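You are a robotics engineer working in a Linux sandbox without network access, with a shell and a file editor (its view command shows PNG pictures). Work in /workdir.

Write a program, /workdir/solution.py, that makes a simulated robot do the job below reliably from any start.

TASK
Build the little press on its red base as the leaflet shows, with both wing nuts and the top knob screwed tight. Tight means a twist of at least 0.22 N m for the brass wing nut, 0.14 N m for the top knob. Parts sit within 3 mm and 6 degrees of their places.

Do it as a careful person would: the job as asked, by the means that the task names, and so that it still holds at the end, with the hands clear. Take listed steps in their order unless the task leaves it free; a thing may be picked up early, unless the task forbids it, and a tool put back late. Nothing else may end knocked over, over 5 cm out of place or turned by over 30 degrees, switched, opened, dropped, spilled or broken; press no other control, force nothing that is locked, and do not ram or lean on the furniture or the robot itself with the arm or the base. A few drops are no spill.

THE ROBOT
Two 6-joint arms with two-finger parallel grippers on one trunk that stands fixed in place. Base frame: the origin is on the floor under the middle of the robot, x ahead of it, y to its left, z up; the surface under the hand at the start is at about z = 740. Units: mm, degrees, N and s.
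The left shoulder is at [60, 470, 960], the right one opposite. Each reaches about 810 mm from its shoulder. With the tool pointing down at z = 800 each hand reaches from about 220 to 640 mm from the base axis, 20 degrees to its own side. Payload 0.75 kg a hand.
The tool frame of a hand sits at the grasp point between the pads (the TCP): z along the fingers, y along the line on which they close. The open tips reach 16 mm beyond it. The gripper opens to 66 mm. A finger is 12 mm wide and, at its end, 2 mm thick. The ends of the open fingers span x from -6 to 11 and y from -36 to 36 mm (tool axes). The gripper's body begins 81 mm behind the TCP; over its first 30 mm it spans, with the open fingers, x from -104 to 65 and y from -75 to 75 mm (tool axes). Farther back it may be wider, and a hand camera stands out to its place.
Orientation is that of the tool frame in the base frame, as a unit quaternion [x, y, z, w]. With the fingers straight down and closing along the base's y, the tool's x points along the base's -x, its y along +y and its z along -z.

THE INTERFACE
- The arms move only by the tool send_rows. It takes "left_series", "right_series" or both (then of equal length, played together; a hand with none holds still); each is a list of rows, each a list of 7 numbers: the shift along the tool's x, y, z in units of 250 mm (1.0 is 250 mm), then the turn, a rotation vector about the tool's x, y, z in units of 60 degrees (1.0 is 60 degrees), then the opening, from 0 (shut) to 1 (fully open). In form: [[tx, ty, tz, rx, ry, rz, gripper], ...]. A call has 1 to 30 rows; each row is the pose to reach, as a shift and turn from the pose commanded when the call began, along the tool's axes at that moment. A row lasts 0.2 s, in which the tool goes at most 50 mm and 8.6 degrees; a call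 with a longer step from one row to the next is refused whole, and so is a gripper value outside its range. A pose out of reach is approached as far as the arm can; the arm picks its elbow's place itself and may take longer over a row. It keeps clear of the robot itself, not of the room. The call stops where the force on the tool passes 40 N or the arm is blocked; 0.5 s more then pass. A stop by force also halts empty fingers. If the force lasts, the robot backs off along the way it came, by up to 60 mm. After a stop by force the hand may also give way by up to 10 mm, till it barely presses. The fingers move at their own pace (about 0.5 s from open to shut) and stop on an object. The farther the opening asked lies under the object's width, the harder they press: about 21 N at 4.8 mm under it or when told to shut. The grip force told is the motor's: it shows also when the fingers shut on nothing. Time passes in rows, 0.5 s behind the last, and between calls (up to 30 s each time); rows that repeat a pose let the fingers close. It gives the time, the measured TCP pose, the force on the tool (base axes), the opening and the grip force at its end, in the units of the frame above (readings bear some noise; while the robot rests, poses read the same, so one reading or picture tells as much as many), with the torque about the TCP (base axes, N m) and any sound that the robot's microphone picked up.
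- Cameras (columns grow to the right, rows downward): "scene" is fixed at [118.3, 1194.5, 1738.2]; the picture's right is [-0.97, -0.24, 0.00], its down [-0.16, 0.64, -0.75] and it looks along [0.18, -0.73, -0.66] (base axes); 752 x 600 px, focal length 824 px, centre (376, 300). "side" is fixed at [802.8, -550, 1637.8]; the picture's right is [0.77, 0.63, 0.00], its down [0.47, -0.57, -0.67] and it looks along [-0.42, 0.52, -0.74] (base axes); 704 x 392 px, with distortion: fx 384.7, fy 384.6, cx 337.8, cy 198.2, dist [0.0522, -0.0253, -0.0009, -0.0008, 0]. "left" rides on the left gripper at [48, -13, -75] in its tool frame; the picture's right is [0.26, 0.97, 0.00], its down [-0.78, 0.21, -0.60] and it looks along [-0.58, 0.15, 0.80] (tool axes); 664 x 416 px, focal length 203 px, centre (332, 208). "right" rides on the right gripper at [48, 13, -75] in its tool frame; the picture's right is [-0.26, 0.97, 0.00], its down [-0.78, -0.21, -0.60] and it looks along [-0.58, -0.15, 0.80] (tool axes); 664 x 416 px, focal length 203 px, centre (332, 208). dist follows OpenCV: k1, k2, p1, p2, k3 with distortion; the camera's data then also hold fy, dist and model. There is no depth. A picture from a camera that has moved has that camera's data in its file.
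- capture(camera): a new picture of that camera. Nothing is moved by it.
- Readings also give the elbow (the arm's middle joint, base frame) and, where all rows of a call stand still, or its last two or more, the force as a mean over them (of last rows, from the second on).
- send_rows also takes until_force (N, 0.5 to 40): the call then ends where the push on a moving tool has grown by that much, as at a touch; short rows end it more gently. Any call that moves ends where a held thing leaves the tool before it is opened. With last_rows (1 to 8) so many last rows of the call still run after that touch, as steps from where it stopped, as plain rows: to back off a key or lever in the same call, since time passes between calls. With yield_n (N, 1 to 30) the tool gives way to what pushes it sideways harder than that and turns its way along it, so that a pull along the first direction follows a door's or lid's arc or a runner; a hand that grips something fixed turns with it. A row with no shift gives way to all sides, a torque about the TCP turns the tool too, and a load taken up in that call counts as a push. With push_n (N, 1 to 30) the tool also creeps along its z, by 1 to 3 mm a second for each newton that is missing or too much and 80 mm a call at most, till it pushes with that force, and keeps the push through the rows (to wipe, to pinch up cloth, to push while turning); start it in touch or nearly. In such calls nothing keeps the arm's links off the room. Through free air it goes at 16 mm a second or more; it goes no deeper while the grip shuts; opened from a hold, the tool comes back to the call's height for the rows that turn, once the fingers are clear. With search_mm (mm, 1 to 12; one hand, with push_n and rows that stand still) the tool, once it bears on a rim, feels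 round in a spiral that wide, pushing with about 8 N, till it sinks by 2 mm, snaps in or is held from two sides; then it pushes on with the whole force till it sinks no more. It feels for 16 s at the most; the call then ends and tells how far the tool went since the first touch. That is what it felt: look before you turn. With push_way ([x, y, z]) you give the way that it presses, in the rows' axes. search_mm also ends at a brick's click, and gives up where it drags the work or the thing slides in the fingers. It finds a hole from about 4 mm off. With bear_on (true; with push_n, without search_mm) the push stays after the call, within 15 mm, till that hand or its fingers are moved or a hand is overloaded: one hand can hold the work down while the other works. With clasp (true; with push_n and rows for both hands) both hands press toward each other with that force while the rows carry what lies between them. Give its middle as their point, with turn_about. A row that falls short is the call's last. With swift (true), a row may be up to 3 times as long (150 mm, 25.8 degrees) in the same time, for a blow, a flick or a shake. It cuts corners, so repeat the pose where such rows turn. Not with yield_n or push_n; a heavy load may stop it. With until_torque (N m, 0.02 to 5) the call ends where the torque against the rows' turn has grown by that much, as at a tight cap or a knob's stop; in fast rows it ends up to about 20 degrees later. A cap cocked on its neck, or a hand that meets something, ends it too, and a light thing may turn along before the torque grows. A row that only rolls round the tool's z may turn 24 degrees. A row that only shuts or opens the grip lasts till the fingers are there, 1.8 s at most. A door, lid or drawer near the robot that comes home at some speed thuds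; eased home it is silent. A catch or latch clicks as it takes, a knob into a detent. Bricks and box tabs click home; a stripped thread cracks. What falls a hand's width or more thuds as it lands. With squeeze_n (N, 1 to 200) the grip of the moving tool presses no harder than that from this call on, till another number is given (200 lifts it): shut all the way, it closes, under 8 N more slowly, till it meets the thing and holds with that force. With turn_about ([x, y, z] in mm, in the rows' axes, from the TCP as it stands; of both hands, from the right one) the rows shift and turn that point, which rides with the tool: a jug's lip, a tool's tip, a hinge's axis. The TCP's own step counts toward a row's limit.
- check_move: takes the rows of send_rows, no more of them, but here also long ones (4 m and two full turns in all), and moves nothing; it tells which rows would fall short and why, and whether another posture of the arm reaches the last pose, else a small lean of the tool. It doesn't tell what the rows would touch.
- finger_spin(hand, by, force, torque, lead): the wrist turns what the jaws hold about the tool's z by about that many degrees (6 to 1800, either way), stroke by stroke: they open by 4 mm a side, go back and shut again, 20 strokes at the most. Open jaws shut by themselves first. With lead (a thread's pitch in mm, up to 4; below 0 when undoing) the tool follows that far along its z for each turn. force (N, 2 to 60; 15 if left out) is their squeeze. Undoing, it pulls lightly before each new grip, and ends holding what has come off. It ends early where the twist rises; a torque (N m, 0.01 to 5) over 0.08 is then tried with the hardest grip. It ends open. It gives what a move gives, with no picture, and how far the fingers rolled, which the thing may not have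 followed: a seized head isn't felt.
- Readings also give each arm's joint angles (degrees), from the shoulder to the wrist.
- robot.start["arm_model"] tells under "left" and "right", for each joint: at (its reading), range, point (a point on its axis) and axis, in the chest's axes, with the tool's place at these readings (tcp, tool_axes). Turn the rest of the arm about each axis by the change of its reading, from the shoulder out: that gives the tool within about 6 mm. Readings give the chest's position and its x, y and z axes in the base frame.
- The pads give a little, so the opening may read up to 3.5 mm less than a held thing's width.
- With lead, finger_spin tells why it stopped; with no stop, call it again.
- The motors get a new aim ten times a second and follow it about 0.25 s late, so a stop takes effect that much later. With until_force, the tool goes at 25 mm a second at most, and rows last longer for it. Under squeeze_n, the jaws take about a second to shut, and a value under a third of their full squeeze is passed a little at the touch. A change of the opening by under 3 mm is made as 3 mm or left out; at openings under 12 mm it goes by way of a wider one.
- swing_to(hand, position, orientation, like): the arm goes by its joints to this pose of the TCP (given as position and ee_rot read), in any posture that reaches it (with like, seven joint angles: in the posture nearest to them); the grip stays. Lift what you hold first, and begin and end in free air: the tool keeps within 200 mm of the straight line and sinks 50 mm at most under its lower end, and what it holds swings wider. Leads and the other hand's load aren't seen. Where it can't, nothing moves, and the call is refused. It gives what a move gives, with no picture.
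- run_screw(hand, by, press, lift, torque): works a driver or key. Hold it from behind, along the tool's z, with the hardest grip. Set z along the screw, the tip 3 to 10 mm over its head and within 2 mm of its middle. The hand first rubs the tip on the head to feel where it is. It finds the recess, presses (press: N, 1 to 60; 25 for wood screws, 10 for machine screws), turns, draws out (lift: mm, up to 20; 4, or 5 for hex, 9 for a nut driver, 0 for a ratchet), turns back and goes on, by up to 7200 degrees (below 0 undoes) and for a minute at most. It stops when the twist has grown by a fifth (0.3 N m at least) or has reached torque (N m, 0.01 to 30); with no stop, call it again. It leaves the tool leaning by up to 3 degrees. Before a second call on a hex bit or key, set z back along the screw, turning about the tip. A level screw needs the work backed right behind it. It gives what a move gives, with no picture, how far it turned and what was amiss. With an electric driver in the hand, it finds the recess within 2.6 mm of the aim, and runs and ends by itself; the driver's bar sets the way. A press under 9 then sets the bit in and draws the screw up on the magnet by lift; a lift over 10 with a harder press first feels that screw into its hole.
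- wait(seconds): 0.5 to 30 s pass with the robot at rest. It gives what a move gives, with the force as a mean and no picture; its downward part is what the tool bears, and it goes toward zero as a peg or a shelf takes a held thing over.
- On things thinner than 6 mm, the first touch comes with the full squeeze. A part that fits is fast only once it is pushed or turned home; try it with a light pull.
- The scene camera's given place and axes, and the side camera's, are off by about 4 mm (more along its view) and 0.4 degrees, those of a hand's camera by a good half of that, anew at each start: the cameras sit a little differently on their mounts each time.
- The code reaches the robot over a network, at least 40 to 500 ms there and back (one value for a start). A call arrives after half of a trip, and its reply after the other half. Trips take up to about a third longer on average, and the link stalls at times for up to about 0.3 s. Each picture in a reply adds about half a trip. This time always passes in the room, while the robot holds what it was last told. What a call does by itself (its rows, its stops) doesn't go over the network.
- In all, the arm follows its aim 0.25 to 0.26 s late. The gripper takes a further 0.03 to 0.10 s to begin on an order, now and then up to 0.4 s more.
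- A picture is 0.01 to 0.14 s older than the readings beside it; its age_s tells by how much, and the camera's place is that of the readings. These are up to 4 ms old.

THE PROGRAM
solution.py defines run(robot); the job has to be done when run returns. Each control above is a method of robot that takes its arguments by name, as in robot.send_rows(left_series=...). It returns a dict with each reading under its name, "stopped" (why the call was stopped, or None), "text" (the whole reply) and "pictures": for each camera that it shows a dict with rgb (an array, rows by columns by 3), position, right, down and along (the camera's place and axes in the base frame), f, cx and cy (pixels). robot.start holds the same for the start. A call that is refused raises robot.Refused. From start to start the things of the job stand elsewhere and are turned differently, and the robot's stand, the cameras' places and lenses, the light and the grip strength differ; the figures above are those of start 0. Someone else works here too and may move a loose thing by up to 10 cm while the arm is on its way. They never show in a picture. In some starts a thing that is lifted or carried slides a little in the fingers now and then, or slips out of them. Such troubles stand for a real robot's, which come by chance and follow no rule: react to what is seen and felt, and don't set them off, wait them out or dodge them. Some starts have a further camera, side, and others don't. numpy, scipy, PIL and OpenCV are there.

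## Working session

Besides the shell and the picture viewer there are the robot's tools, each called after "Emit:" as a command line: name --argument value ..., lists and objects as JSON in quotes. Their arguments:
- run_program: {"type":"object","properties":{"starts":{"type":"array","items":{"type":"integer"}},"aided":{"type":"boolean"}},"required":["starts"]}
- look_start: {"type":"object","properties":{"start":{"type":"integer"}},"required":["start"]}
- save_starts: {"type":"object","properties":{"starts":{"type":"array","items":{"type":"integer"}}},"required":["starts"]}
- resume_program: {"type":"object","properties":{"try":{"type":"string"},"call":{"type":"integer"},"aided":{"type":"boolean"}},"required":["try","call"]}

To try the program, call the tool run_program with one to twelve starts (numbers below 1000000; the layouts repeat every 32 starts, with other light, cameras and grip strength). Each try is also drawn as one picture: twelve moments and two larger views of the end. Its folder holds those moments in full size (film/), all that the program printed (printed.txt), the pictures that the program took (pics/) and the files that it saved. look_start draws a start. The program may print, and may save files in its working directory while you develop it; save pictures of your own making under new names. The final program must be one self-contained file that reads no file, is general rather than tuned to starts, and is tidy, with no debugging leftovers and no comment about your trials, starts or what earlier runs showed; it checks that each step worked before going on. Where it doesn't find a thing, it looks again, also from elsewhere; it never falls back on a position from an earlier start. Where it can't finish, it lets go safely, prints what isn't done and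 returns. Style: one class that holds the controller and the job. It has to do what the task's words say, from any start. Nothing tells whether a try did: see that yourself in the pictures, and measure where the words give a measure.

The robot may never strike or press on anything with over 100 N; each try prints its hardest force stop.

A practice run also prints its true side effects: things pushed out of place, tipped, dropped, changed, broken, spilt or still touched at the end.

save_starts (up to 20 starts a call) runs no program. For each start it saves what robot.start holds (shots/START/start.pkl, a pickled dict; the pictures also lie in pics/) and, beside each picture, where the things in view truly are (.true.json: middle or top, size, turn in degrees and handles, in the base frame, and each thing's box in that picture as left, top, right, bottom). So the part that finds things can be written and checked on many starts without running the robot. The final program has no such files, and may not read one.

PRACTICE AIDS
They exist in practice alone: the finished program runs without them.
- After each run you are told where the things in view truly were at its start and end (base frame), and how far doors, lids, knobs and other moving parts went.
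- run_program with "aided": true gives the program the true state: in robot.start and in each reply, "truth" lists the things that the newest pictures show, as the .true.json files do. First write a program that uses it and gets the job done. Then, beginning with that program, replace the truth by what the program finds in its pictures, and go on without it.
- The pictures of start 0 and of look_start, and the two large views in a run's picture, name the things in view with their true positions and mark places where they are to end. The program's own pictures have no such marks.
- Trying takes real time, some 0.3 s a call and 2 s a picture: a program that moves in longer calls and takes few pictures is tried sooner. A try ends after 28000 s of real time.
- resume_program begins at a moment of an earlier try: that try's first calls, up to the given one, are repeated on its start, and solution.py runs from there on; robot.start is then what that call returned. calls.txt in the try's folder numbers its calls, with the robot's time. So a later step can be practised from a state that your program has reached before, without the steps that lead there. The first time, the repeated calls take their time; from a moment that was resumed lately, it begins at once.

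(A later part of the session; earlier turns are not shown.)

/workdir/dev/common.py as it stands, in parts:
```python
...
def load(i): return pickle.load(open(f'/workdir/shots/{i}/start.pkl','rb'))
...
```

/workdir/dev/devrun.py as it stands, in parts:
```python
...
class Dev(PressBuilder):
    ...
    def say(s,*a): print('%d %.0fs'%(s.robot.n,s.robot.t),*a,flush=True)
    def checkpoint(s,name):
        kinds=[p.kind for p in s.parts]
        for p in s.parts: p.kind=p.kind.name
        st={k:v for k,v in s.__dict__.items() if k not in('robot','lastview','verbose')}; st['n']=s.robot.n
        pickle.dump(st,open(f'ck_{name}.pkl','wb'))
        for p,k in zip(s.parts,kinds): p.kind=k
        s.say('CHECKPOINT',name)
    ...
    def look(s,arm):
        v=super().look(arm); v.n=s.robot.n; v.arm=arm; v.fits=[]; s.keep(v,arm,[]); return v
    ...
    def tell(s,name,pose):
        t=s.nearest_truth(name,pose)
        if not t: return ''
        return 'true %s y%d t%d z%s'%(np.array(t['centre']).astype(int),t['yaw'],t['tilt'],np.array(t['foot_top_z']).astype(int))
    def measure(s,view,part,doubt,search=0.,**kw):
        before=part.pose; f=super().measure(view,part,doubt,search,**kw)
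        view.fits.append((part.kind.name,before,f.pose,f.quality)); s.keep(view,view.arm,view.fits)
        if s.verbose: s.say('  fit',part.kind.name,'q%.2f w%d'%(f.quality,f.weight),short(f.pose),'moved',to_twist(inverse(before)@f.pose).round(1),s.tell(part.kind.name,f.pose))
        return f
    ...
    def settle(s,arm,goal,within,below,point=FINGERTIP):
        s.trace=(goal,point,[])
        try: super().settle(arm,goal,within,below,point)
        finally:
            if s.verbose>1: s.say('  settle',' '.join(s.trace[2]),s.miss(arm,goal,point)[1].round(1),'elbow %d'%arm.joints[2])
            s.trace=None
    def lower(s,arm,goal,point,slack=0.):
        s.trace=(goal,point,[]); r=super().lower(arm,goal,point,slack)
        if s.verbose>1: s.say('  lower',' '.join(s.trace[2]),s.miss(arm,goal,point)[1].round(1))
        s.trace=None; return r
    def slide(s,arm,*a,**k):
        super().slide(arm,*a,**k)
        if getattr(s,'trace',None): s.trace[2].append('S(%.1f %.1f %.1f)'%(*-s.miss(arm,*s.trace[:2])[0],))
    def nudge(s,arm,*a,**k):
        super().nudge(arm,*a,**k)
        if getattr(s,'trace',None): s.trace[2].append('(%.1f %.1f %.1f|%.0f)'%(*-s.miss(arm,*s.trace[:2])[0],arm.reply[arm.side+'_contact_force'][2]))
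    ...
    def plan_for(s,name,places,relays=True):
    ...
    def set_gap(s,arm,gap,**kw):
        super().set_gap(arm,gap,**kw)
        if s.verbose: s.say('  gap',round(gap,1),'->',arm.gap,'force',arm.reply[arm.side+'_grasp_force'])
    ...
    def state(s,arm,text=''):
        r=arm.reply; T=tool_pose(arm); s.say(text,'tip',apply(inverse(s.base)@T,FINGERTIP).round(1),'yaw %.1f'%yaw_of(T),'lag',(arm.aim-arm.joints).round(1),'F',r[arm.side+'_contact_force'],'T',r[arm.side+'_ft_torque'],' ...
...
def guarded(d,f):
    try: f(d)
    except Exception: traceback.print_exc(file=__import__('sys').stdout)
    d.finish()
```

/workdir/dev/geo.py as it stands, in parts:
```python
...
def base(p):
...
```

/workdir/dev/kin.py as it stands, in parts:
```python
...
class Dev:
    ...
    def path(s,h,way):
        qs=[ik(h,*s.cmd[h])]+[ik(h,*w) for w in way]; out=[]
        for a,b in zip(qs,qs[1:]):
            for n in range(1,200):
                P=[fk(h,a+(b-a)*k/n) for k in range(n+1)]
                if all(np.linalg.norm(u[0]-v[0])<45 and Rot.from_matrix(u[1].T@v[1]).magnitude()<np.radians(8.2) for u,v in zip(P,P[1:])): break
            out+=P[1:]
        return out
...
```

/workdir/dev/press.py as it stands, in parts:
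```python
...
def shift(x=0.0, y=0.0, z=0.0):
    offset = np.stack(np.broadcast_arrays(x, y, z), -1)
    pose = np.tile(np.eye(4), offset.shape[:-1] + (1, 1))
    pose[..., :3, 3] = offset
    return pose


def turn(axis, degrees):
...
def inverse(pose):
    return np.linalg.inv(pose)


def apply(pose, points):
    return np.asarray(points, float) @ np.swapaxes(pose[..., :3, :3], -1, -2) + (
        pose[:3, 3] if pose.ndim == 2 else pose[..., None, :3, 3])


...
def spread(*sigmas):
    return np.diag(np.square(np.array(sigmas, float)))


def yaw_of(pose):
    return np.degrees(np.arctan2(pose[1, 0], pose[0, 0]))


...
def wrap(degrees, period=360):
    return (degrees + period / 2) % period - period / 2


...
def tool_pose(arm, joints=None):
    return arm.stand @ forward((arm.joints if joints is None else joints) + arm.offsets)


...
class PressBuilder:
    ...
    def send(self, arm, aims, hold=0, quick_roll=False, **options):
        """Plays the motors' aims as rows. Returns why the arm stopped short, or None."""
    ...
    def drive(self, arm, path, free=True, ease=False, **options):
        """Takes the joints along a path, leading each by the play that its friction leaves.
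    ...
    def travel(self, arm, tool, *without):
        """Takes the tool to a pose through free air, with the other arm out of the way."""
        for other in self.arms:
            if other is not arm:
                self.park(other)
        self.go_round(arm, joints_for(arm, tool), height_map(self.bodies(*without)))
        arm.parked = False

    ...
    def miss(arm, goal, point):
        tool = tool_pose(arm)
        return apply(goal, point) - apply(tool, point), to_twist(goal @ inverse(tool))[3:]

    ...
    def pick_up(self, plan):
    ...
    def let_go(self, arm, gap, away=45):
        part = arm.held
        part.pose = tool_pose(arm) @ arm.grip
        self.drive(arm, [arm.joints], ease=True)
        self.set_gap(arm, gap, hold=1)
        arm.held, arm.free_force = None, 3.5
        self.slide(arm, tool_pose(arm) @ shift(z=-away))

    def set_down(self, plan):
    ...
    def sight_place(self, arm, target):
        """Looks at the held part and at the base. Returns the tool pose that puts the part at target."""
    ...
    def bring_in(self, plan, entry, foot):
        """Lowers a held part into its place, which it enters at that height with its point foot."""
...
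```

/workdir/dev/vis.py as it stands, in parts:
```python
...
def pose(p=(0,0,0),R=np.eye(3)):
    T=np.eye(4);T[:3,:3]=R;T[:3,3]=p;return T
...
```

```bash
cd /workdir; cat dev/src/65_hands.py dev/devrun.py dev/build.sh dev/show.py
```

```text
    # -------------------------------------------------------------- getting about

    def bodies(self, *without):
        """The shapes and poses of all that stands on the table."""
        parts = [(part.kind.shape, part.pose) for part in self.parts
                 if not any(part is other for other in (*without, *(arm.held for arm in self.arms)))]
        return [(SHAPES['base'], self.base), (SHAPES['leaflet'], self.leaflet), *parts]

    def travel(self, arm, tool, *without):
        """Takes the tool to a pose through free air, with the other arm out of the way."""
        for other in self.arms:
            if other is not arm:
                self.park(other)
        self.go_round(arm, joints_for(arm, tool), height_map(self.bodies(*without)))
        arm.parked = False

    def park(self, arm):
        if not arm.parked:
            self.go_round(arm, PARKED * (arm.sign, 1, 1, 1, 1, arm.sign), height_map(self.bodies()))
            arm.parked = True

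    def go_round(self, arm, joints, layers):
        points = finger_points(arm.gap)
        if arm.held:
            points = np.vstack([points, apply(arm.grip, arm.held.kind.points)])
        path = find_path(arm, joints, points, layers) if room_in_joints(joints) > -8 else None
        if path is None:
            raise Setback('no free way')
        if self.drive(arm, path, hold=1):
            raise Setback('stopped on the way: ' + arm.reply['stopped'])

    def slide(self, arm, *goals, **options):
        """Takes the tool through poses along straight lines."""
        path = [arm.joints]
        for goal in goals:
            path += list(straight(arm, tool_pose(arm, path[-1]), goal))
        if self.drive(arm, path[1:], **options):
            raise Setback('stopped on the way: ' + arm.reply['stopped'])

    def nudge(self, arm, ways, twist=0.0, point=FINGERTIP):
        """Shifts a point of the tool by each of the ways in turn, and turns it about the upright.

        The sideways part is left to the wrist, whose joints have the least play.
        """
        aim = forward(arm.aim)
        wrist, lever = apply(aim, -HAND[:3, 3]), aim[:3, :3] @ (point + HAND[:3, 3])
        poses = []
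        for way in np.reshape(ways, (-1, 3)):
            spin = (np.radians(twist) * lever + (-way[1], way[0], 0)) / lever[2]
            rise = shift(z=way[2] - np.cross(spin, lever)[2])
            poses.append(rise @ from_twist(np.r_[wrist, np.degrees(spin)]) @ shift(*-wrist) @ aim)
        aims = backward(np.array(poses))
        if np.isnan(aims).any():
            raise Setback('out of reach')
        if self.send(arm, aims):
            raise Setback('stopped on the way: ' + arm.reply['stopped'])

    @staticmethod
    def miss(arm, goal, point):
        tool = tool_pose(arm)
        return apply(goal, point) - apply(tool, point), to_twist(goal @ inverse(tool))[3:]

    @staticmethod
    def bears(arm):
        return arm.reply[arm.side + '_contact_force'][2] > arm.free_force + 4

    def step_down(self, arm, goal, point, depth):
        """One step down, steered toward goal. Returns how far the tool sank."""
        way, spin = self.miss(arm, goal, point)
        self.nudge(arm, (*np.clip(0.7 * way[:2], -2, 2), -depth), 0.6 * spin[2], point)
        sunk = self.miss(arm, goal, point)[0][2] - way[2]
        if depth > 1 and sunk > 0.7 * depth:
            arm.free_force += 0.5 * (arm.reply[arm.side + '_contact_force'][2] - arm.free_force)
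        return sunk

    def settle(self, arm, goal, within, below, point=FINGERTIP):
        """Brings the tool to a pose from above, till a point of it is within so much sideways and in height."""
        for step in range(16):
            way, spin = self.miss(arm, goal, point)
            aside, touches = np.hypot(*way[:2]), step > 1 and self.bears(arm)
            loose = 1 + step / 12 + 0.5 * touches
            if aside < within * loose and abs(spin[2]) < (within + 0.3) * loose and -below - 2.5 * touches < way[2] < below * loose:
                return
            if touches or not -14 < way[2] < below * loose or aside > 7 or np.linalg.norm(spin) > 2.5:
                self.slide(arm, *[shift(z=up) @ goal for up in ((16, 7) if way[2] > -14 else (7,))])
            else:
                self.step_down(arm, goal, point, max(-0.6 * way[2], 0))
        raise Setback('the hand does not come to rest in its place')

    def lower(self, arm, goal, point, slack=0.0):
        """Steers the tool down till it bears on something. Returns how high over goal it stays."""
        while (height := -self.miss(arm, goal, point)[0][2]) > -6 and slack < (3 if self.bears(arm) else 13):
            slack = max(slack + 2.5 - self.step_down(arm, goal, point, 2.5), 0)
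        return height

    def wiggle(self, arm, radius, point=FINGERTIP):
        angles = np.arange(1, 17) * np.pi / 4
        radii = radius * np.minimum(1, np.linspace(0.4, 1.4, 16))
        ways = np.c_[radii * np.cos(angles), radii * np.sin(angles), 0 * angles]
        self.nudge(arm, np.vstack([ways, np.zeros(3)]), 0, point)

    # -------------------------------------------------------------- looking

    def view_poses(self, arm, point, ranges=(170, 230), height=0.0):
        """Free tool poses that have a point in view, and what each costs."""
        tools = np.array([shift(*point) @ turn(Z, yaw) @ turn(Y, lean) @ DOWN @ shift(-15, 0, -away)
                          for yaw in range(0, 360, 30) for lean in (-40, -25, -10, 10, 25, 40) for away in ranges])
        costs = station_costs(arm, tools, FULL_GAP, 0, height_map(self.bodies()), 22)
        usable = (costs < 4) & (tools[:, 2, 3] > TABLE_Z + height)
        return tools[usable], costs[usable]

    def calibrate_on_base(self, arm, count=5):
        tools, costs = self.view_poses(arm, apply(self.base, (0, 0, 40)), (190, 240), 215)
        joints = joints_for(arm, tools)
        apart = np.full(len(tools), 90.0)
        for _ in range(count + 3):
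            best = (apart - 12 * costs).argmax()
            apart = np.minimum(apart, np.linalg.norm((joints - joints[best]) * (1, 1, 1, 1, 1, .5), axis=1))
            self.travel(arm, tools[best])
            self.sight_base(arm, self.look(arm), self.bodies()[2:])
            if len(arm.sightings) >= count:
                return
        if len(arm.sightings) < 3:
            raise Setback('the base cannot be made out')

    def measure(self, view, part, doubt, search=0.0):
        """Fits a part to a picture, doubt being given along the base's axes. Keeps the result if it is sound."""
        level = np.kron(np.eye(2), part.pose[:3, :3].T)
        fit = fit_shape(view, part.kind.shape, part.pose, level @ doubt @ level.T, self.bodies(part)[:1] + self.bodies(part)[2:],
                        search, (5, 3, 2, 2))
        fit.sound = fit.quality > 0.3 and fit.weight > 12
        if fit.sound:
            part.pose = fit.pose
        return fit

    def measure_resting(self, view, part, search):
        """Measures a part on the table, in whichever of its ways to lie fits best."""
        rests = part.kind.rests
        spot = min(part.pose @ inverse(rests), key=tilt_of)
        trials = [SimpleNamespace(**vars(part) | {'pose': spot @ rest}) for rest in rests]
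        others, self.parts = self.parts, [other for other in self.parts if other is not part]
        fits = [self.measure(view, trial, spread(6, 6, 2, *[.7 + tilt_of(trial.pose) / 30] * 2, 10), search) for trial in trials]
        self.parts = others
        best = max(fits, key=lambda fit: fit.quality * fit.sound)
        if best.sound:
            part.pose = best.pose
        return best

    def measure_held(self, arm, view):
        part, tool = arm.held, view.pose @ inverse(arm.mount)
        part.pose = tool @ arm.grip
        lever = np.kron(np.eye(2), part.pose[:3, :3]) @ carry_over(inverse(arm.grip) @ shift(*PAD))
        fit = self.measure(view, part, lever @ spread(1.5, .15, 1.5, .7, 1.5, .2) @ lever.T)
        arm.grip = inverse(tool) @ part.pose
        return fit

    # -------------------------------------------------------------- taking and setting down

    def pick_up(self, plan):
        arm, part = plan.arm, plan.part
        away = 95 if part.kind.name == 'beam' else 60
        self.set_opening(arm, FULL_GAP)
        self.travel(arm, part.pose @ plan.grasp @ shift(z=-away))
        if not self.measure_resting(self.look(arm), part, 20).sound:
            raise Setback('not where it was')
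        self.set_opening(arm, plan.width + part.kind.spare)
        self.slide(arm, part.pose @ plan.grasp @ shift(z=-25))
        self.measure(self.look(arm), part, spread(2, 2, 2, .7, .7, 4))
        self.settle(arm, part.pose @ plan.grasp, 1.0, 2.0)
        self.set_gap(arm, 0, hold=2)
        if not plan.width - 5 < arm.gap < plan.width + 3:
            raise Setback('missed the grip')
        off = to_twist(shift(*-PAD) @ inverse(tool_pose(arm)) @ part.pose @ plan.grasp @ shift(*PAD))
        arm.held, arm.grip = part, shift(*PAD) @ from_twist(off * (1, 0, 1, 1, 1, 0)) @ shift(*-PAD) @ inverse(plan.grasp)
        self.slide(arm, shift(z=18) @ tool_pose(arm))
        self.measure_held(arm, self.look(arm))

    def let_go(self, arm, gap, away=45):
        part = arm.held
        part.pose = tool_pose(arm) @ arm.grip
        self.drive(arm, [arm.joints], ease=True)
        self.set_gap(arm, gap, hold=1)
        arm.held, arm.free_force = None, 3.5
        self.slide(arm, tool_pose(arm) @ shift(z=-away))

    def set_down(self, plan):
        arm, part = plan.arm, plan.part
        self.travel(arm, shift(z=25) @ plan.target @ inverse(arm.grip))
        self.measure_held(arm, self.look(arm))
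        goal = plan.target @ inverse(arm.grip)
        self.slide(arm, shift(z=6) @ goal)
        self.lower(arm, goal, arm.grip[:3, 3])
        self.let_go(arm, plan.width + part.kind.spare, 95 if part.kind.name == 'beam' else 45)
        part.pose = plan.rest
        self.measure_resting(self.look(arm), part, 12)

    def sight_place(self, arm, target):
        """Looks at the held part and at the base. Returns the tool pose that puts the part at target."""
        view = self.look(arm)
        self.measure_held(arm, view)
        others = self.bodies()[2:] + [(arm.held.kind.shape, arm.held.pose)]
        fit = fit_shape(view, SHAPES['base'], self.base, spread(.7, .7, .7, .15, .15, .15), others, reaches=(3, 2, 2))
        self.note(view, fit)
        if fit.quality > 0.3:
            target = fit.pose @ inverse(self.base) @ target
        return target @ inverse(arm.grip)

    def note(self, view, fit):
        pass

    def bring_in(self, plan, entry, foot):
        """Lowers a held part into its place, which it enters at that height with its point foot."""
        arm = plan.arm
        self.travel(arm, shift(z=plan.part.kind.lift) @ plan.target @ inverse(arm.grip))
        for attempt in range(4):
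            goal = self.sight_place(arm, plan.target)
            self.slide(arm, *[shift(z=entry + up) @ goal for up in (20, 11)])
            goal = self.sight_place(arm, plan.target)
            point = apply(arm.grip, foot)
            self.settle(arm, shift(z=entry + 6) @ goal, 0.7, 4, point)
            left = self.lower(arm, goal, point)
            for radius in (2, 3.5):
                if left > 2.5:
                    self.wiggle(arm, radius, point)
                    left = self.lower(arm, goal, point, 2)
            if left < 2.5:
                return
            self.slide(arm, shift(z=entry + 12) @ goal)
        raise Setback('does not go in')

import os
os.environ['OMP_NUM_THREADS']='1'; os.environ['OPENBLAS_NUM_THREADS']='1'
from dbg import *
import copy, traceback
cv2.setNumThreads(1)
class Proxy:
    def __init__(s,robot): s.r=robot; s.n=0; s.start=robot.start; s.Refused=robot.Refused; s.truth=robot.start.get('truth'); s.last=robot.start; s.t=0; s.calls=[]
    def __getattr__(s,name):
        f=getattr(s.r,name)
        def call(**kw):
            r=f(**kw); s.n+=1
            if r.get('truth'): s.truth=r['truth']
            if 'time_s' in r: s.t=r['time_s']
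            if name!='capture': s.last=r
            s.calls.append((s.n,name,kw,{k:v for k,v in r.items() if k not in('pictures',)}))
            if r.get('stopped'): print('   STOPPED',s.n,r['stopped'])
            if 'sound' in r.get('text','') or 'heard' in r.get('text',''): print('   SOUND',s.n,[l for l in r['text'].split('\n') if 'sound' in l or 'heard' in l])
            return r
        return call
def short(T): return '[%.1f %.1f %.1f yaw %.1f tilt %.1f]'%(*T[:3,3],yaw_of(T),tilt_of(T))
class Dev(PressBuilder):
    def __init__(s,robot,resume=None):
        p=Proxy(robot); s.verbose=1
        if resume:
            st=pickle.load(open(f'/workdir/runs/{resume}.pkl','rb')); p.n=st.pop('n'); s.__dict__.update(st); s.robot=p
            for part in s.parts: part.kind=KINDS[part.kind]
            for a in s.arms: a.free_force=getattr(a,'free_force',3.5)
        else: super().__init__(p)
        os.makedirs('views',exist_ok=True); s.lastview=None
    def say(s,*a): print('%d %.0fs'%(s.robot.n,s.robot.t),*a,flush=True)
    def checkpoint(s,name):
        kinds=[p.kind for p in s.parts]
        for p in s.parts: p.kind=p.kind.name
        st={k:v for k,v in s.__dict__.items() if k not in('robot','lastview','verbose')}; st['n']=s.robot.n
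        pickle.dump(st,open(f'ck_{name}.pkl','wb'))
        for p,k in zip(s.parts,kinds): p.kind=k
        s.say('CHECKPOINT',name)
    def keep(s,view,arm,fits):
        d=dict(rgb=cv2.imencode('.png',view.rgb)[1],hidden=cv2.imencode('.png',view.hidden)[1],focal=view.focal,centre=view.centre,size=view.size,pose=view.pose,white=view.white,fits=fits,
               bodies=[('base',s.base)]+[(p.kind.name,p.pose) for p in s.parts],truth=s.robot.truth)
        if arm: d.update(side=arm.side,gap=arm.gap,mount=arm.mount,joints=arm.joints,tool=tool_pose(arm),held=arm.held and arm.held.kind.name,grip=arm.grip)
        pickle.dump(d,open('views/%04d.pkl'%view.n,'wb'))
    def look(s,arm):
        v=super().look(arm); v.n=s.robot.n; v.arm=arm; v.fits=[]; s.keep(v,arm,[]); return v
    def fixed_look(s,cam):
        p=s.robot.capture(camera=cam)['pictures'][cam]; v=make_view(p,given_pose(p)); v.n=s.robot.n; v.fits=[]; v.arm=None; s.keep(v,None,[]); return v
    def nearest_truth(s,name,pose):
        c=[t for t in s.robot.truth or [] if NAMES.get(t['name'])==name]
        if not c: return None
        return min(c,key=lambda t:np.linalg.norm(true_pose(t)[:3,3]-pose[:3,3]))
    def tell(s,name,pose):
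        t=s.nearest_truth(name,pose)
        if not t: return ''
        return 'true %s y%d t%d z%s'%(np.array(t['centre']).astype(int),t['yaw'],t['tilt'],np.array(t['foot_top_z']).astype(int))
    def measure(s,view,part,doubt,search=0.,**kw):
        before=part.pose; f=super().measure(view,part,doubt,search,**kw)
        view.fits.append((part.kind.name,before,f.pose,f.quality)); s.keep(view,view.arm,view.fits)
        if s.verbose: s.say('  fit',part.kind.name,'q%.2f w%d'%(f.quality,f.weight),short(f.pose),'moved',to_twist(inverse(before)@f.pose).round(1),s.tell(part.kind.name,f.pose))
        return f
    def sight_base(s,arm,view,others=()):
        before=view.pose; n=len(arm.sightings); f=super().sight_base(arm,view,others)
        view.fits.append(('base',s.base,f.pose,f.quality)); s.keep(view,view.arm,view.fits)
        s.say('  base',arm.side,'q%.2f w%d'%(f.quality,f.weight),'pred',to_twist(inverse(s.base)@before@inverse(view.pose)@f.pose).round(1),'post',to_twist(inverse(s.base)@f.pose).round(1),len(arm.sightings)>n)
        return f
    def settle(s,arm,goal,within,below,point=FINGERTIP):
        s.trace=(goal,point,[])
        try: super().settle(arm,goal,within,below,point)
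        finally:
            if s.verbose>1: s.say('  settle',' '.join(s.trace[2]),s.miss(arm,goal,point)[1].round(1),'elbow %d'%arm.joints[2])
            s.trace=None
    def lower(s,arm,goal,point,slack=0.):
        s.trace=(goal,point,[]); r=super().lower(arm,goal,point,slack)
        if s.verbose>1: s.say('  lower',' '.join(s.trace[2]),s.miss(arm,goal,point)[1].round(1))
        s.trace=None; return r
    def slide(s,arm,*a,**k):
        super().slide(arm,*a,**k)
        if getattr(s,'trace',None): s.trace[2].append('S(%.1f %.1f %.1f)'%(*-s.miss(arm,*s.trace[:2])[0],))
    def nudge(s,arm,*a,**k):
        super().nudge(arm,*a,**k)
        if getattr(s,'trace',None): s.trace[2].append('(%.1f %.1f %.1f|%.0f)'%(*-s.miss(arm,*s.trace[:2])[0],arm.reply[arm.side+'_contact_force'][2]))
    def wiggle(s,arm,*a,**k):
        z=tool_pose(arm)[2,3]; super().wiggle(arm,*a,**k); s.say('  wiggle sank %.1f'%(z-tool_pose(arm)[2,3]))
    def note(s,view,f):
        view.fits.append(('base',s.base,f.pose,f.quality)); s.keep(view,view.arm,view.fits)
        s.say('  base q%.2f w%d'%(f.quality,f.weight),to_twist(inverse(s.base)@f.pose).round(1))
    def plan_for(s,name,places,relays=True):
        kind=KINDS[name]; layers=height_map([b for b in s.bodies(*[p for p in s.parts if not p.placed])])
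        place=max(places,key=lambda p:grasp_costs(s.arms,kind,p@kind.turns,8,kind.lift,layers,3.5).min()); goals=place@kind.turns; plans=[]
        for part in s.parts:
            if part.kind is kind and not part.placed:
                layers=height_map(s.bodies(part)); plans.append(plan_carry(s.arms,part,goals,grasp_costs(s.arms,kind,goals,8,kind.lift,layers,3.5),layers,relays))
        p=min(plans,key=lambda p:p.cost); p.place=place
        s.say('PLAN',name,p.arm.side,'cost %.1f'%p.cost,'final',p.final,'lean %d %d'%(180-tilt_of(p.part.pose@p.grasp),180-tilt_of(p.target@p.grasp)),short(p.part.pose),'->',short(p.target))
        return p
    def set_gap(s,arm,gap,**kw):
        super().set_gap(arm,gap,**kw)
        if s.verbose: s.say('  gap',round(gap,1),'->',arm.gap,'force',arm.reply[arm.side+'_grasp_force'])
    def start_with_truth(s):
        st=s.robot.start; views=[make_view(p,given_pose(p)) for p in st['pictures'].values()]
        s.base,_=find_base(views); s.leaflet=s.base@shift(350,0,0)@turn(Z,-90); T={}
        for t in st['truth']: T[tuple(t['centre'])]=t
        for a in s.arms: s.park(a)
        views=[s.fixed_look(c) for c in('scene','side') if c in st['pictures']]
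        for t in s.robot.truth: T[tuple(t['centre'])]=t
        s.base,_=find_base(views)
        f=max((fit_shape(v,SHAPES['base'],s.base,spread(10,10,.1,.1,.1,.1),search=15) for v in views),key=lambda f:f.quality)
        s.base=shift(*f.pose[:2,3],TABLE_Z); s.say('base',s.base[:2,3],f.quality)
        s.parts=[SimpleNamespace(kind=KINDS[NAMES[t['name']]],pose=true_pose(t),shunned=0,placed=False) for t in T.values() if NAMES.get(t['name']) in KINDS]
        s.say(len(s.parts),'parts')
    def resync(s,arm):
        s.take_readings(arm,s.robot.start if 'left_position' in s.robot.start else s.robot.wait(seconds=.5)); arm.aim=arm.joints+joint_play(arm.joints)[0]; arm.parked=False
    def state(s,arm,text=''):
        r=arm.reply; T=tool_pose(arm); s.say(text,'tip',apply(inverse(s.base)@T,FINGERTIP).round(1),'yaw %.1f'%yaw_of(T),'lag',(arm.aim-arm.joints).round(1),'F',r[arm.side+'_contact_force'],'T',r[arm.side+'_ft_torque'],'gap',arm.gap)
    def finish(s):
        pickle.dump(s.robot.calls,open('calls.pkl','wb'))
def guarded(d,f):
    try: f(d)
    except Exception: traceback.print_exc(file=__import__('sys').stdout)
    d.finish()
#!/bin/bash
cat /workdir/dev/src/*.py > /workdir/dev/press.py
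from dbg import *
import sys
# show.py run n1 n2 ... [raw] [full] [cols=3] [size=600]
run=sys.argv[1]; opt=dict(a.split('=') if '=' in a else (a,1) for a in sys.argv[2:] if not a[0].isdigit()); N=view_numbers(run); ns=[]
for a in sys.argv[2:]:
    if a[0].isdigit(): lo,hi=(a.split('-')*2)[:2]; ns+=[n for n in N if int(lo)<=n<=int(hi)]
ims=[]
for n in ns:
    v=load_view(run,n); items=[(SHAPES[f[0]],f[2]) for f in v.fits if f[0] in SHAPES]
    if 'guess' in opt: items=[(SHAPES[f[0]],f[1]) for f in v.fits if f[0] in SHAPES]
    others=[(SHAPES[k],T) for k,T in v.bodies if not any(k==f[0] and np.linalg.norm(T[:3,3]-f[2][:3,3])<15 for f in v.fits)]
    if 'all' in opt: items+=others; others=[]
    crop=(0,0,*v.size) if 'full' in opt else (tuple(map(int,opt['crop'].split(','))) if 'crop' in opt else None)
    if 'raw' in opt and crop is None and items:
        u=np.vstack([expected_edges(v,sh,inverse(v.pose)@T,[]).pixels for sh,T in items]); crop=np.r_[np.maximum(u.min(0)-12,0),np.minimum(u.max(0)+12,v.size)].astype(int) if len(u) else None
    ims.append(overlay(v,[] if 'raw' in opt else items,others,int(opt.get('size',600)),crop,text='%d '%n+' '.join('%s %.2f'%(f[0],f[3]) for f in v.fits)))
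sheet(ims,int(opt.get('cols',3)),opt.get('out','a')+'.png')
```

View /workdir/start0/pics/000_scene.png

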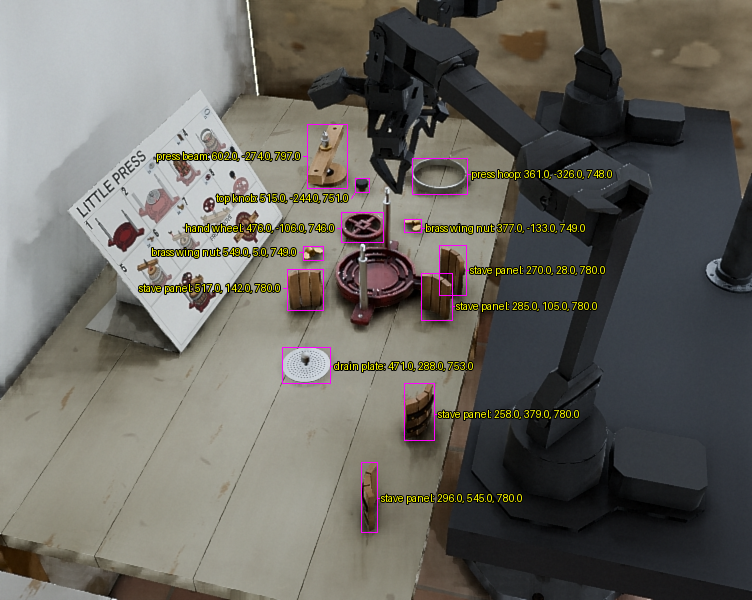

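```bash
cd /workdir/dev; python show.py 017_start0 128 134 139 144 146 148 raw full cols=2 size=900; ls ../runs/017_start0 ../runs/017_start0/film ../view | head -80
```

```text
../runs/017_start0:
calls.pkl
calls.txt
ck_nutheld.pkl
ck_nutover.pkl
ck_relay114.pkl
ck_relay93.pkl
ck_started.pkl
film
film.png
pics
printed.txt
solution.py
views

../runs/017_start0/film:
00_74s.png
01_84s.png
02_95s.png
03_106s.png
04_119s.png
05_131s.png
06_146s.png
07_161s.png
08_185s.png
09_207s.png
10_233s.png
11_261s.png

../view:
a.png
b.png
c.png
```

View /workdir/view/a.png

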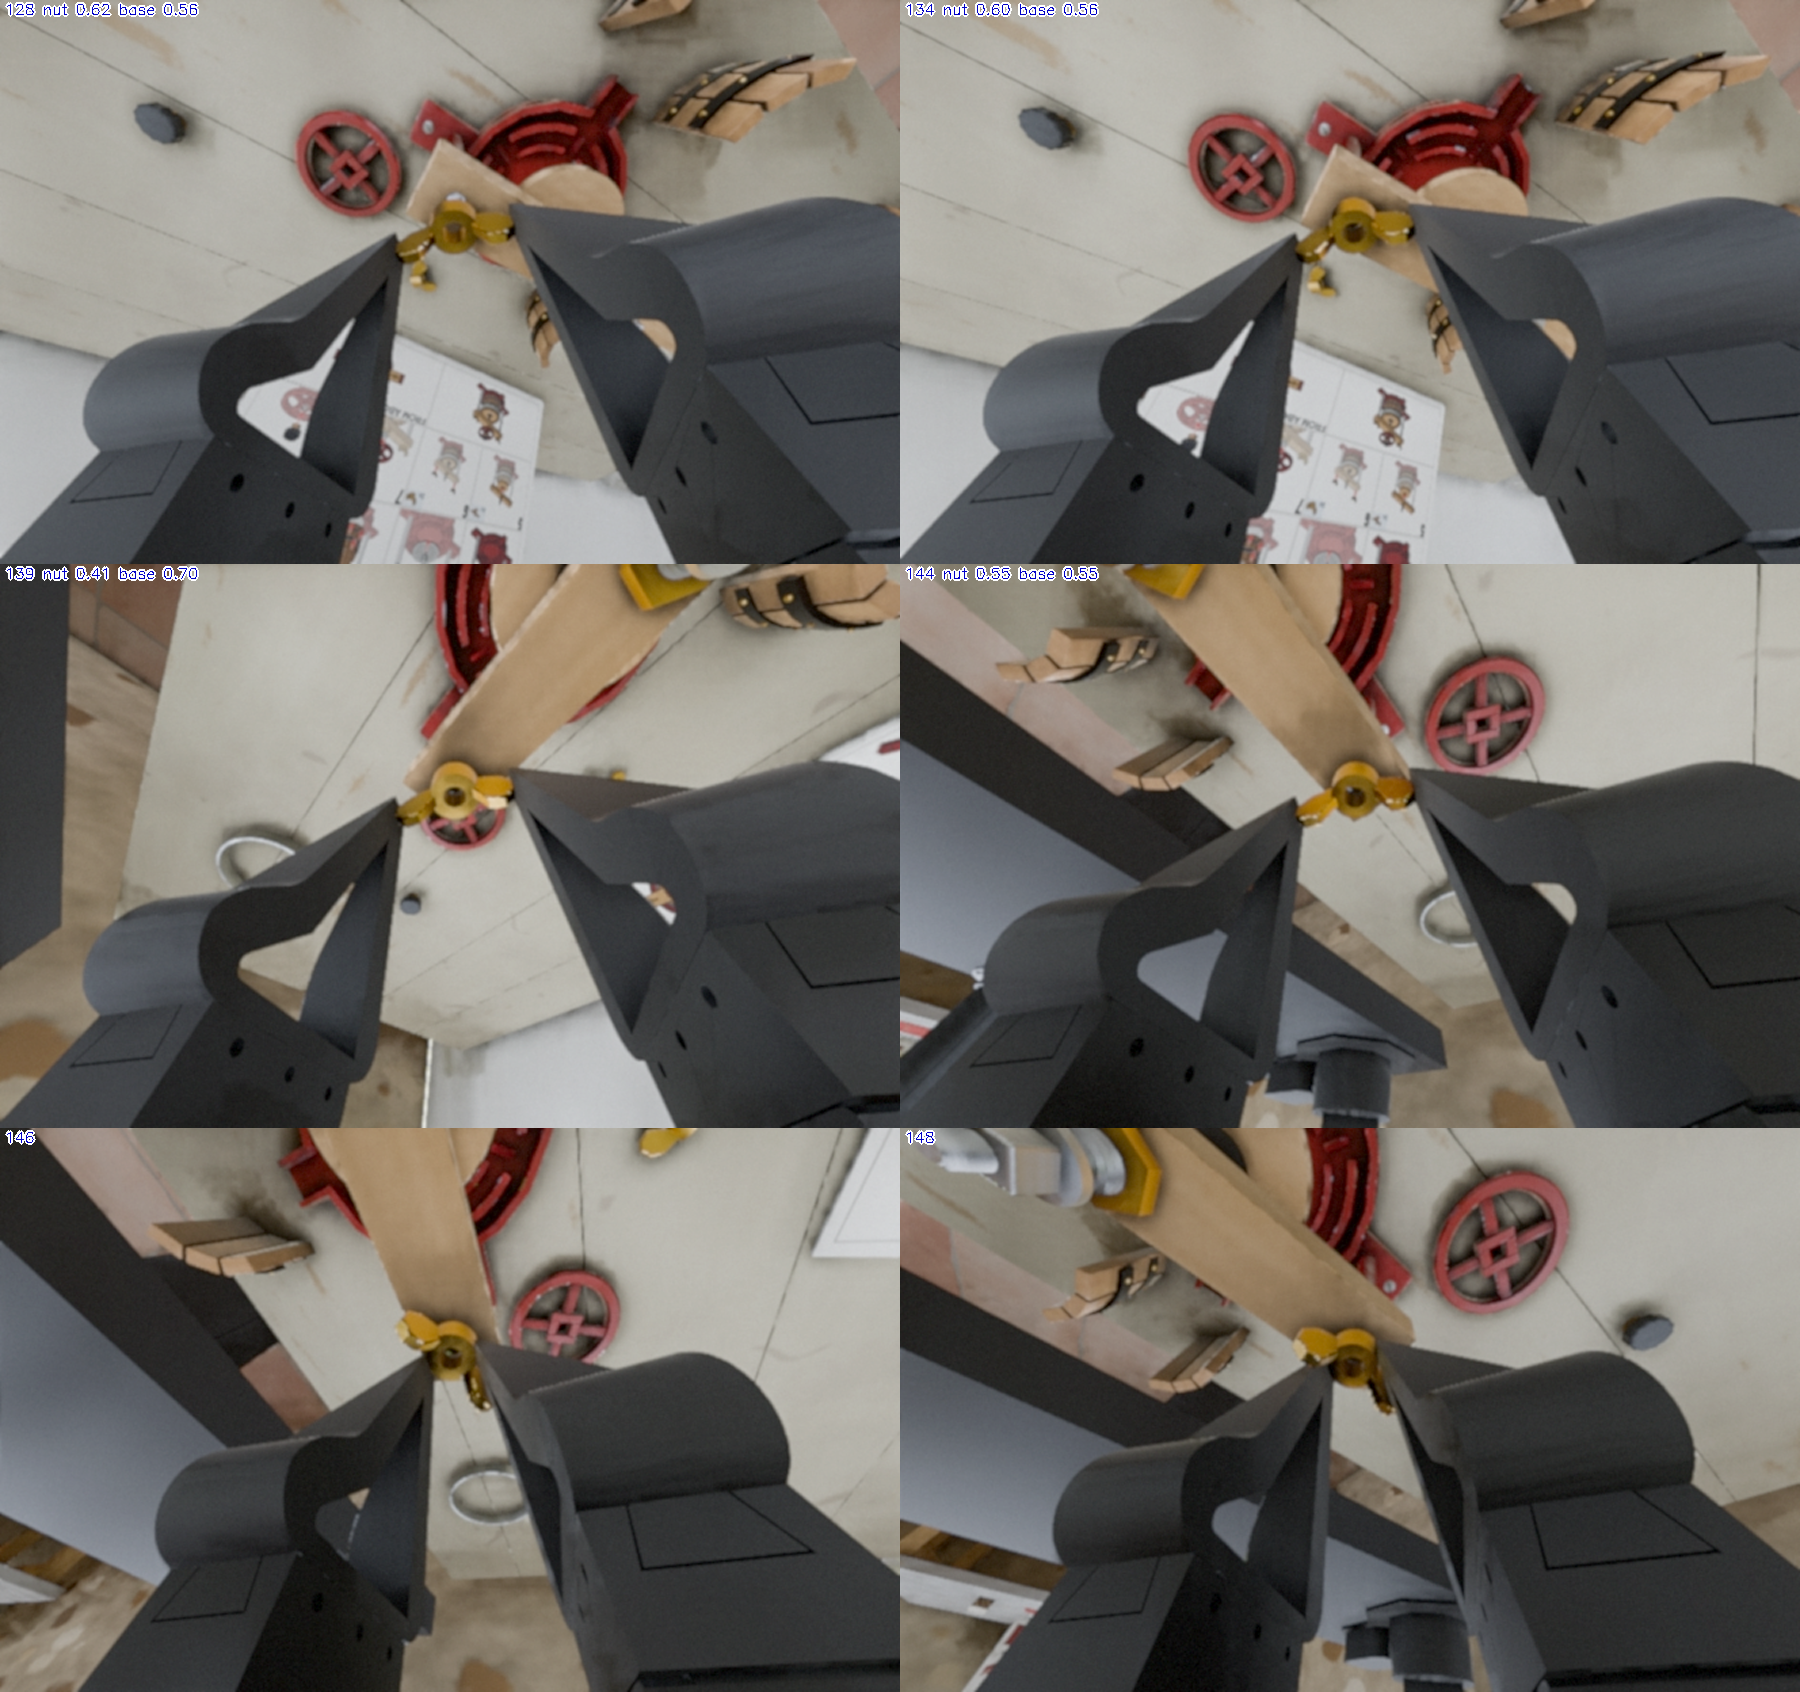

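```bash
cd /workdir; python - <<'E'
import json,glob,pickle
f=sorted(glob.glob('shots/0/pics/*.true.json'))[0]
d=json.load(open(sorted(glob.glob('shots/0/pics/*scene*.true.json'))[0]))
for t in (d if isinstance(d,list) else d.get('things',d)): print(t)
s=pickle.load(open('shots/0/start.pkl','rb'))
print(s['arm_model']['right'])
E
cat dev/dbg.py; cat runs/017_start0/calls.txt | tail -8 | cut -c1-200; free -m
```

```text
{'name': 'drain plate', 'centre': [471.0, 288.0, 753.0], 'size': [80.0, 80.0, 27.0], 'yaw': -15.0, 'tilt': 0, 'foot_top_z': [740.0, 767.0], 'box': [282, 347, 330, 383]}
{'name': 'stave panel', 'centre': [270.0, 28.0, 780.0], 'size': [19.0, 61.0, 80.0], 'yaw': -128.0, 'tilt': 0, 'foot_top_z': [740.0, 820.0], 'box': [439, 245, 466, 295]}
{'name': 'stave panel', 'centre': [517.0, 142.0, 780.0], 'size': [19.0, 61.0, 80.0], 'yaw': -66.0, 'tilt': 0, 'foot_top_z': [740.0, 820.0], 'box': [287, 269, 323, 310]}
{'name': 'stave panel', 'centre': [296.0, 545.0, 780.0], 'size': [19.0, 61.0, 80.0], 'yaw': 10.0, 'tilt': 0, 'foot_top_z': [740.0, 820.0], 'box': [361, 462, 377, 532]}
{'name': 'stave panel', 'centre': [285.0, 105.0, 780.0], 'size': [19.0, 61.0, 80.0], 'yaw': -111.0, 'tilt': 0, 'foot_top_z': [740.0, 820.0], 'box': [421, 273, 452, 320]}
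{'name': 'stave panel', 'centre': [258.0, 379.0, 780.0], 'size': [19.0, 61.0, 80.0], 'yaw': 150.0, 'tilt': 0, 'foot_top_z': [740.0, 820.0], 'box': [404, 383, 434, 440]}
{'name': 'press hoop', 'centre': [361.0, -326.0, 748.0], 'size': [119.0, 119.0, 16.0], 'yaw': -128.0, 'tilt': 0, 'foot_top_z': [740.0, 756.0], 'box': [412, 158, 467, 194]}
{'name': 'press beam', 'centre': [602.0, -274.0, 797.0], 'size': [210.0, 86.0, 115.0], 'yaw': -86.0, 'tilt': 0, 'foot_top_z': [740.0, 855.0], 'box': [307, 124, 347, 188]}
{'name': 'hand wheel', 'centre': [476.0, -106.0, 746.0], 'size': [90.0, 90.0, 12.0], 'yaw': 157.0, 'tilt': 0, 'foot_top_z': [740.0, 752.0], 'box': [341, 212, 383, 242]}
{'name': 'brass wing nut', 'centre': [377.0, -133.0, 749.0], 'size': [42.0, 18.0, 23.0], 'yaw': 135.0, 'tilt': 90, 'foot_top_z': [740.0, 758.0], 'box': [404, 219, 421, 232]}
{'name': 'brass wing nut', 'centre': [549.0, 5.0, 749.0], 'size': [42.0, 18.0, 23.0], 'yaw': -129.0, 'tilt': 90, 'foot_top_z': [740.0, 758.0], 'box': [303, 246, 323, 260]}
{'name': 'top knob', 'centre': [515.0, -244.0, 751.0], 'size': [28.0, 28.0, 22.0], 'yaw': 50.0, 'tilt': 0, 'foot_top_z': [740.0, 762.0], 'box': [355, 178, 369, 192]}
{'at': [53.9, 25.55, 0.0, 61.64, -0.05, 93.74, 53.74], 'range': [[-175.0, 175.0], [-104.0, 70.0], [0.0, 0.0], [2.0, 178.0], [-175.0, 175.0], [-105.0, 126.0], [-175.0, 175.0]], 'point': [[60.0, -470.0, -48.1], [60.0, -470.0, 0.0], [60.0, -470.0, 0.0], [167.9, -322.0, 245.0], [285.6, -160.6, 254.8], [344.4, -79.9, 259.7], [343.5, -81.4, 155.0]], 'axis': [[0.0, 0.0, 1.0], [-0.808, 0.5892, 0.0], [0.0, 0.0, 0.0], [-0.808, 0.5892, 0.0], [0.5885, 0.807, 0.0491], [-0.808, 0.5892, -0.0009], [-0.0088, -0.0136, -0.9999]], 'slides': [False, False, False, False, False, False, False], 'tcp': [342.7, -82.7, 60.0], 'tool_axes':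 [[-1.0, -0.002, 0.008], [-0.0021, 0.9999, -0.0136], [-0.008, -0.0136, -0.9999]]}
import pickle, glob, time, json
import press
from press import *
from common import load, truth, sheet, gam, plot
np.set_printoptions(suppress=True,linewidth=200,precision=2)
def logs(*names): return [r for n in names for r in pickle.load(open(f'/workdir/runs/{n}/log.pkl','rb'))]
def campose(p): return from_axes(p['position'],[p[a] for a in('right','down','along')])
def nominal_mount(h):
    s=1 if h=='left' else -1
    return from_axes([47.6,-12.5*s,-75],np.array([[.2563*s,-.7756,-.5769],[.9666,.2056*s,.153*s],[0,-.5968,.8024]]).T)
def overlay(view,items,others=(),scale=3,crop=None,pad=12,g=.7,text=None):
    B=inverse(view.pose); items=[(s,B@T) for s,T in items]; others=[(s,B@T) for s,T in others]
    pts=[expected_edges(view,sh,T,[o for o in items if o[1] is not T]+others,most=4000).pixels for sh,T in items]; u=np.vstack(pts) if pts else np.zeros((0,2))
    if crop is None: crop=np.r_[np.maximum(u.min(0)-pad,0),np.minimum(u.max(0)+pad,view.size)].astype(int) if len(u) else (0,0,*view.size)
    crop=np.array(crop)
    im=gam(view.rgb[crop[1]:crop[3],crop[0]:crop[2]],g)
    if scale>20: scale=scale/max(im.shape[:2])
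    im=cv2.resize(im,None,fx=scale,fy=scale,interpolation=cv2.INTER_CUBIC)
    for k,p in enumerate(pts):
        for q in (p-crop[:2]+.5)*scale-.5: cv2.circle(im,(int(q[0]*4),int(q[1]*4)),4,[(0,255,0),(0,255,255),(0,90,255),(255,0,255)][k%4],-1,cv2.LINE_AA,2)
    if text: cv2.putText(im,text,(4,14),0,.5,(255,255,255),3); cv2.putText(im,text,(4,14),0,.5,(0,0,200),1)
    return im
NAMES={'drain plate':'plate','stave panel':'stave','press hoop':'hoop','press beam':'beam','hand wheel':'wheel','brass wing nut':'nut','top knob':'knob','leaflet':'leaflet'}
def true_pose(t):
    c=np.array(t['centre'],float); R=turn(Z,t['yaw']); k=NAMES[t['name']]
    if k=='nut':
        R=R@turn(X,t['tilt']); return shift(*c)@R@shift(z=-11.5)
    return shift(*c)@R@shift(z=-t['size'][2]/2 if t['tilt'] or t['foot_top_z'][0]!=740 else 740-c[2])
def load_view(run,n):
    d=pickle.load(open(f'/workdir/runs/{run}/views/%04d.pkl'%n,'rb')); v=SimpleNamespace(**d); v.rgb=cv2.imdecode(d['rgb'],1); v.hidden=cv2.imdecode(d['hidden'],0); v.n=n
    v.tones=(v.rgb/v.white).astype(np.float32)@OPPONENT.T; return v
def view_numbers(run): return sorted(int(f[-8:-4]) for f in glob.glob(f'/workdir/runs/{run}/views/*.pkl'))
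141 207.7 s send_rows
142 208.4 s send_rows
143 209.2 s send_rows
144 209.3 s capture
145 232.6 s finger_spin
146 232.6 s capture
147 261.2 s finger_spin
148 261.3 s capture
               total        used        free      shared  buff/cache   available
Mem:            3984         315        3571          13         315        3668
Swap:              0           0           0
```

```bash
cd /workdir; cat > solution.py <<'E'
import sys; sys.path.insert(0,'/workdir/dev')
from devrun import *
def roll(d,arm,to,**k):
    aim=arm.aim.copy(); aim[5]=to; return d.send(arm,[aim],quick_roll=True,**k)
def tq(arm):
    return np.dot(arm.reply[arm.side+'_ft_torque'],tool_pose(arm)[:3,2])
def nut(d):
    while True:
        plan=d.plan_for('nut',[d.base@shift(0,-88,152)]); 
        if plan.final: plan.grasp=plan.grasp@shift(2.6,0,2)
        d.pick_up(plan)
        if plan.final: break
        d.set_down(plan)
    arm=plan.arm
    d.travel(arm,shift(z=25)@plan.target@inverse(arm.grip)); goal=d.sight_place(arm,plan.target)
    d.slide(arm,shift(z=20)@goal,shift(z=14)@goal); goal=d.sight_place(arm,plan.target); d.target=plan.target; d.checkpoint('nutover')
    point=arm.grip[:3,3]
    d.settle(arm,shift(z=8)@goal,.6,4,point); d.lower(arm,goal,point); d.state(arm,'down'); d.sight_place(arm,plan.target)
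    roll(d,arm,arm.aim[5]+60); d.state(arm,'rolled'); 
    for k in range(6):
        d.nudge(arm,(0,0,4),0,point); d.state(arm,'pull')
        if tool_pose(arm)[2,3]>goal[2,3]+5: break
    d.sight_place(arm,plan.target)
    d.lower(arm,goal,point); d.state(arm,'down'); 
    roll(d,arm,160); d.state(arm,'rolled'); d.sight_place(arm,plan.target)
    part=arm.held; part.pose=tool_pose(arm)@arm.grip; d.drive(arm,[arm.joints],ease=True); d.set_gap(arm,66,hold=1); arm.held=None
    z=152
    for stroke in range(12):
        yaw=yaw_of(part.pose)
        j=arm.joints.copy()
        # the fork opens across the wings
        rolls=np.array([arm.joints[5]+wrap(yaw_of(tool_pose(arm))-yaw,180)+180*k for k in range(-2,3)])
        start=rolls[rolls>-165].min()
        roll(d,arm,start); v=d.look(arm); d.measure(v,part,spread(.5,.5,2,.2,.2,10))
        T=tool_pose(arm); goal=shift(*(apply(d.base,(0,-88,0))[:2]),part.pose[2,3]+5)@turn(Z,yaw_of(T)+180)@DOWN@shift(-1,0,-16)
        d.state(arm,'back'); way,_=d.miss(arm,goal,np.array([1,0,16.])); d.say('way',way.round(1)); d.nudge(arm,(*way[:2],min(way[2],0)))
        d.set_gap(arm,25,hold=1); d.state(arm,'fork')
        a=arm.joints[5]; why=roll(d,arm,165,until_torque=.12); d.state(arm,'stroke %d %.2f'%(stroke,tq(arm)))
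        part.pose=part.pose@turn(Z,wrap(yaw_of(tool_pose(arm))-50-yaw,180)); v=d.look(arm); d.measure(v,part,spread(.5,.5,2,.2,.2,20))
        if why: break
        d.set_gap(arm,66,hold=1)
    d.checkpoint('snug')
    for k in range(40):
        if arm.aim[5]>168: break
        roll(d,arm,arm.aim[5]+3); d.state(arm,'tight %.2f roll %.1f'%(tq(arm),arm.joints[5]))
        if tq(arm)>.9: break
    d.look(arm); d.say(d.tell('nut',part.pose))
    d.drive(arm,[arm.joints],ease=True); d.set_gap(arm,66,hold=1); d.slide(arm,shift(z=60)@tool_pose(arm)); part.placed=True
def top(d):
    beam=d.base@shift(z=74)@turn(Z,90)
    while True:
        plan=d.plan_for('wheel',[beam@shift(z=92.5)]); d.pick_up(plan)
        if plan.final: break
        d.set_down(plan)
    d.bring_in(plan,13.5,(0,0,0)); d.let_go(plan.arm,26); plan.part.placed=True; d.measure(d.look(plan.arm),plan.part,spread(2,2,2,1,1,4)); d.checkpoint('wheel')
    while True:
        plan=d.plan_for('knob',[beam@shift(z=112)])
        if plan.final: plan.grasp=plan.grasp@shift(2.6,0,2)
        d.pick_up(plan)
        if plan.final: break
        d.set_down(plan)
    arm=plan.arm
    d.travel(arm,shift(z=25)@plan.target@inverse(arm.grip)); goal=d.sight_place(arm,plan.target)
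    d.slide(arm,shift(z=20)@goal,shift(z=14)@goal); goal=d.sight_place(arm,plan.target); d.target=plan.target; d.checkpoint('knobover')
    point=arm.grip[:3,3]
    d.settle(arm,shift(z=8)@goal,.6,4,point); d.lower(arm,goal,point); d.state(arm,'down'); d.sight_place(arm,plan.target)
    for stroke in range(14):
        why=roll(d,arm,165,until_torque=.08); d.state(arm,'stroke %d %.2f'%(stroke,tq(arm))); d.look(arm); d.say(d.tell('knob',plan.target))
        if why: break
        d.set_gap(arm,45,hold=1); roll(d,arm,-165); d.set_gap(arm,0,hold=2); d.nudge(arm,(0,0,-1))
    for k in range(25):
        if arm.aim[5]>168: break
        roll(d,arm,arm.aim[5]+3); d.state(arm,'tight %.2f roll %.1f'%(tq(arm),arm.joints[5]))
        if tq(arm)>.7: break
    d.look(arm); d.say(d.tell('knob',plan.target))
    d.let_go(arm,50)
def job(d):
    d.verbose=2
    nut(d); d.checkpoint('nutdone'); top(d)
def run(robot): guarded(Dev(robot,'016_start0/ck_beam'),job)
E
```

```text
(no output)
```

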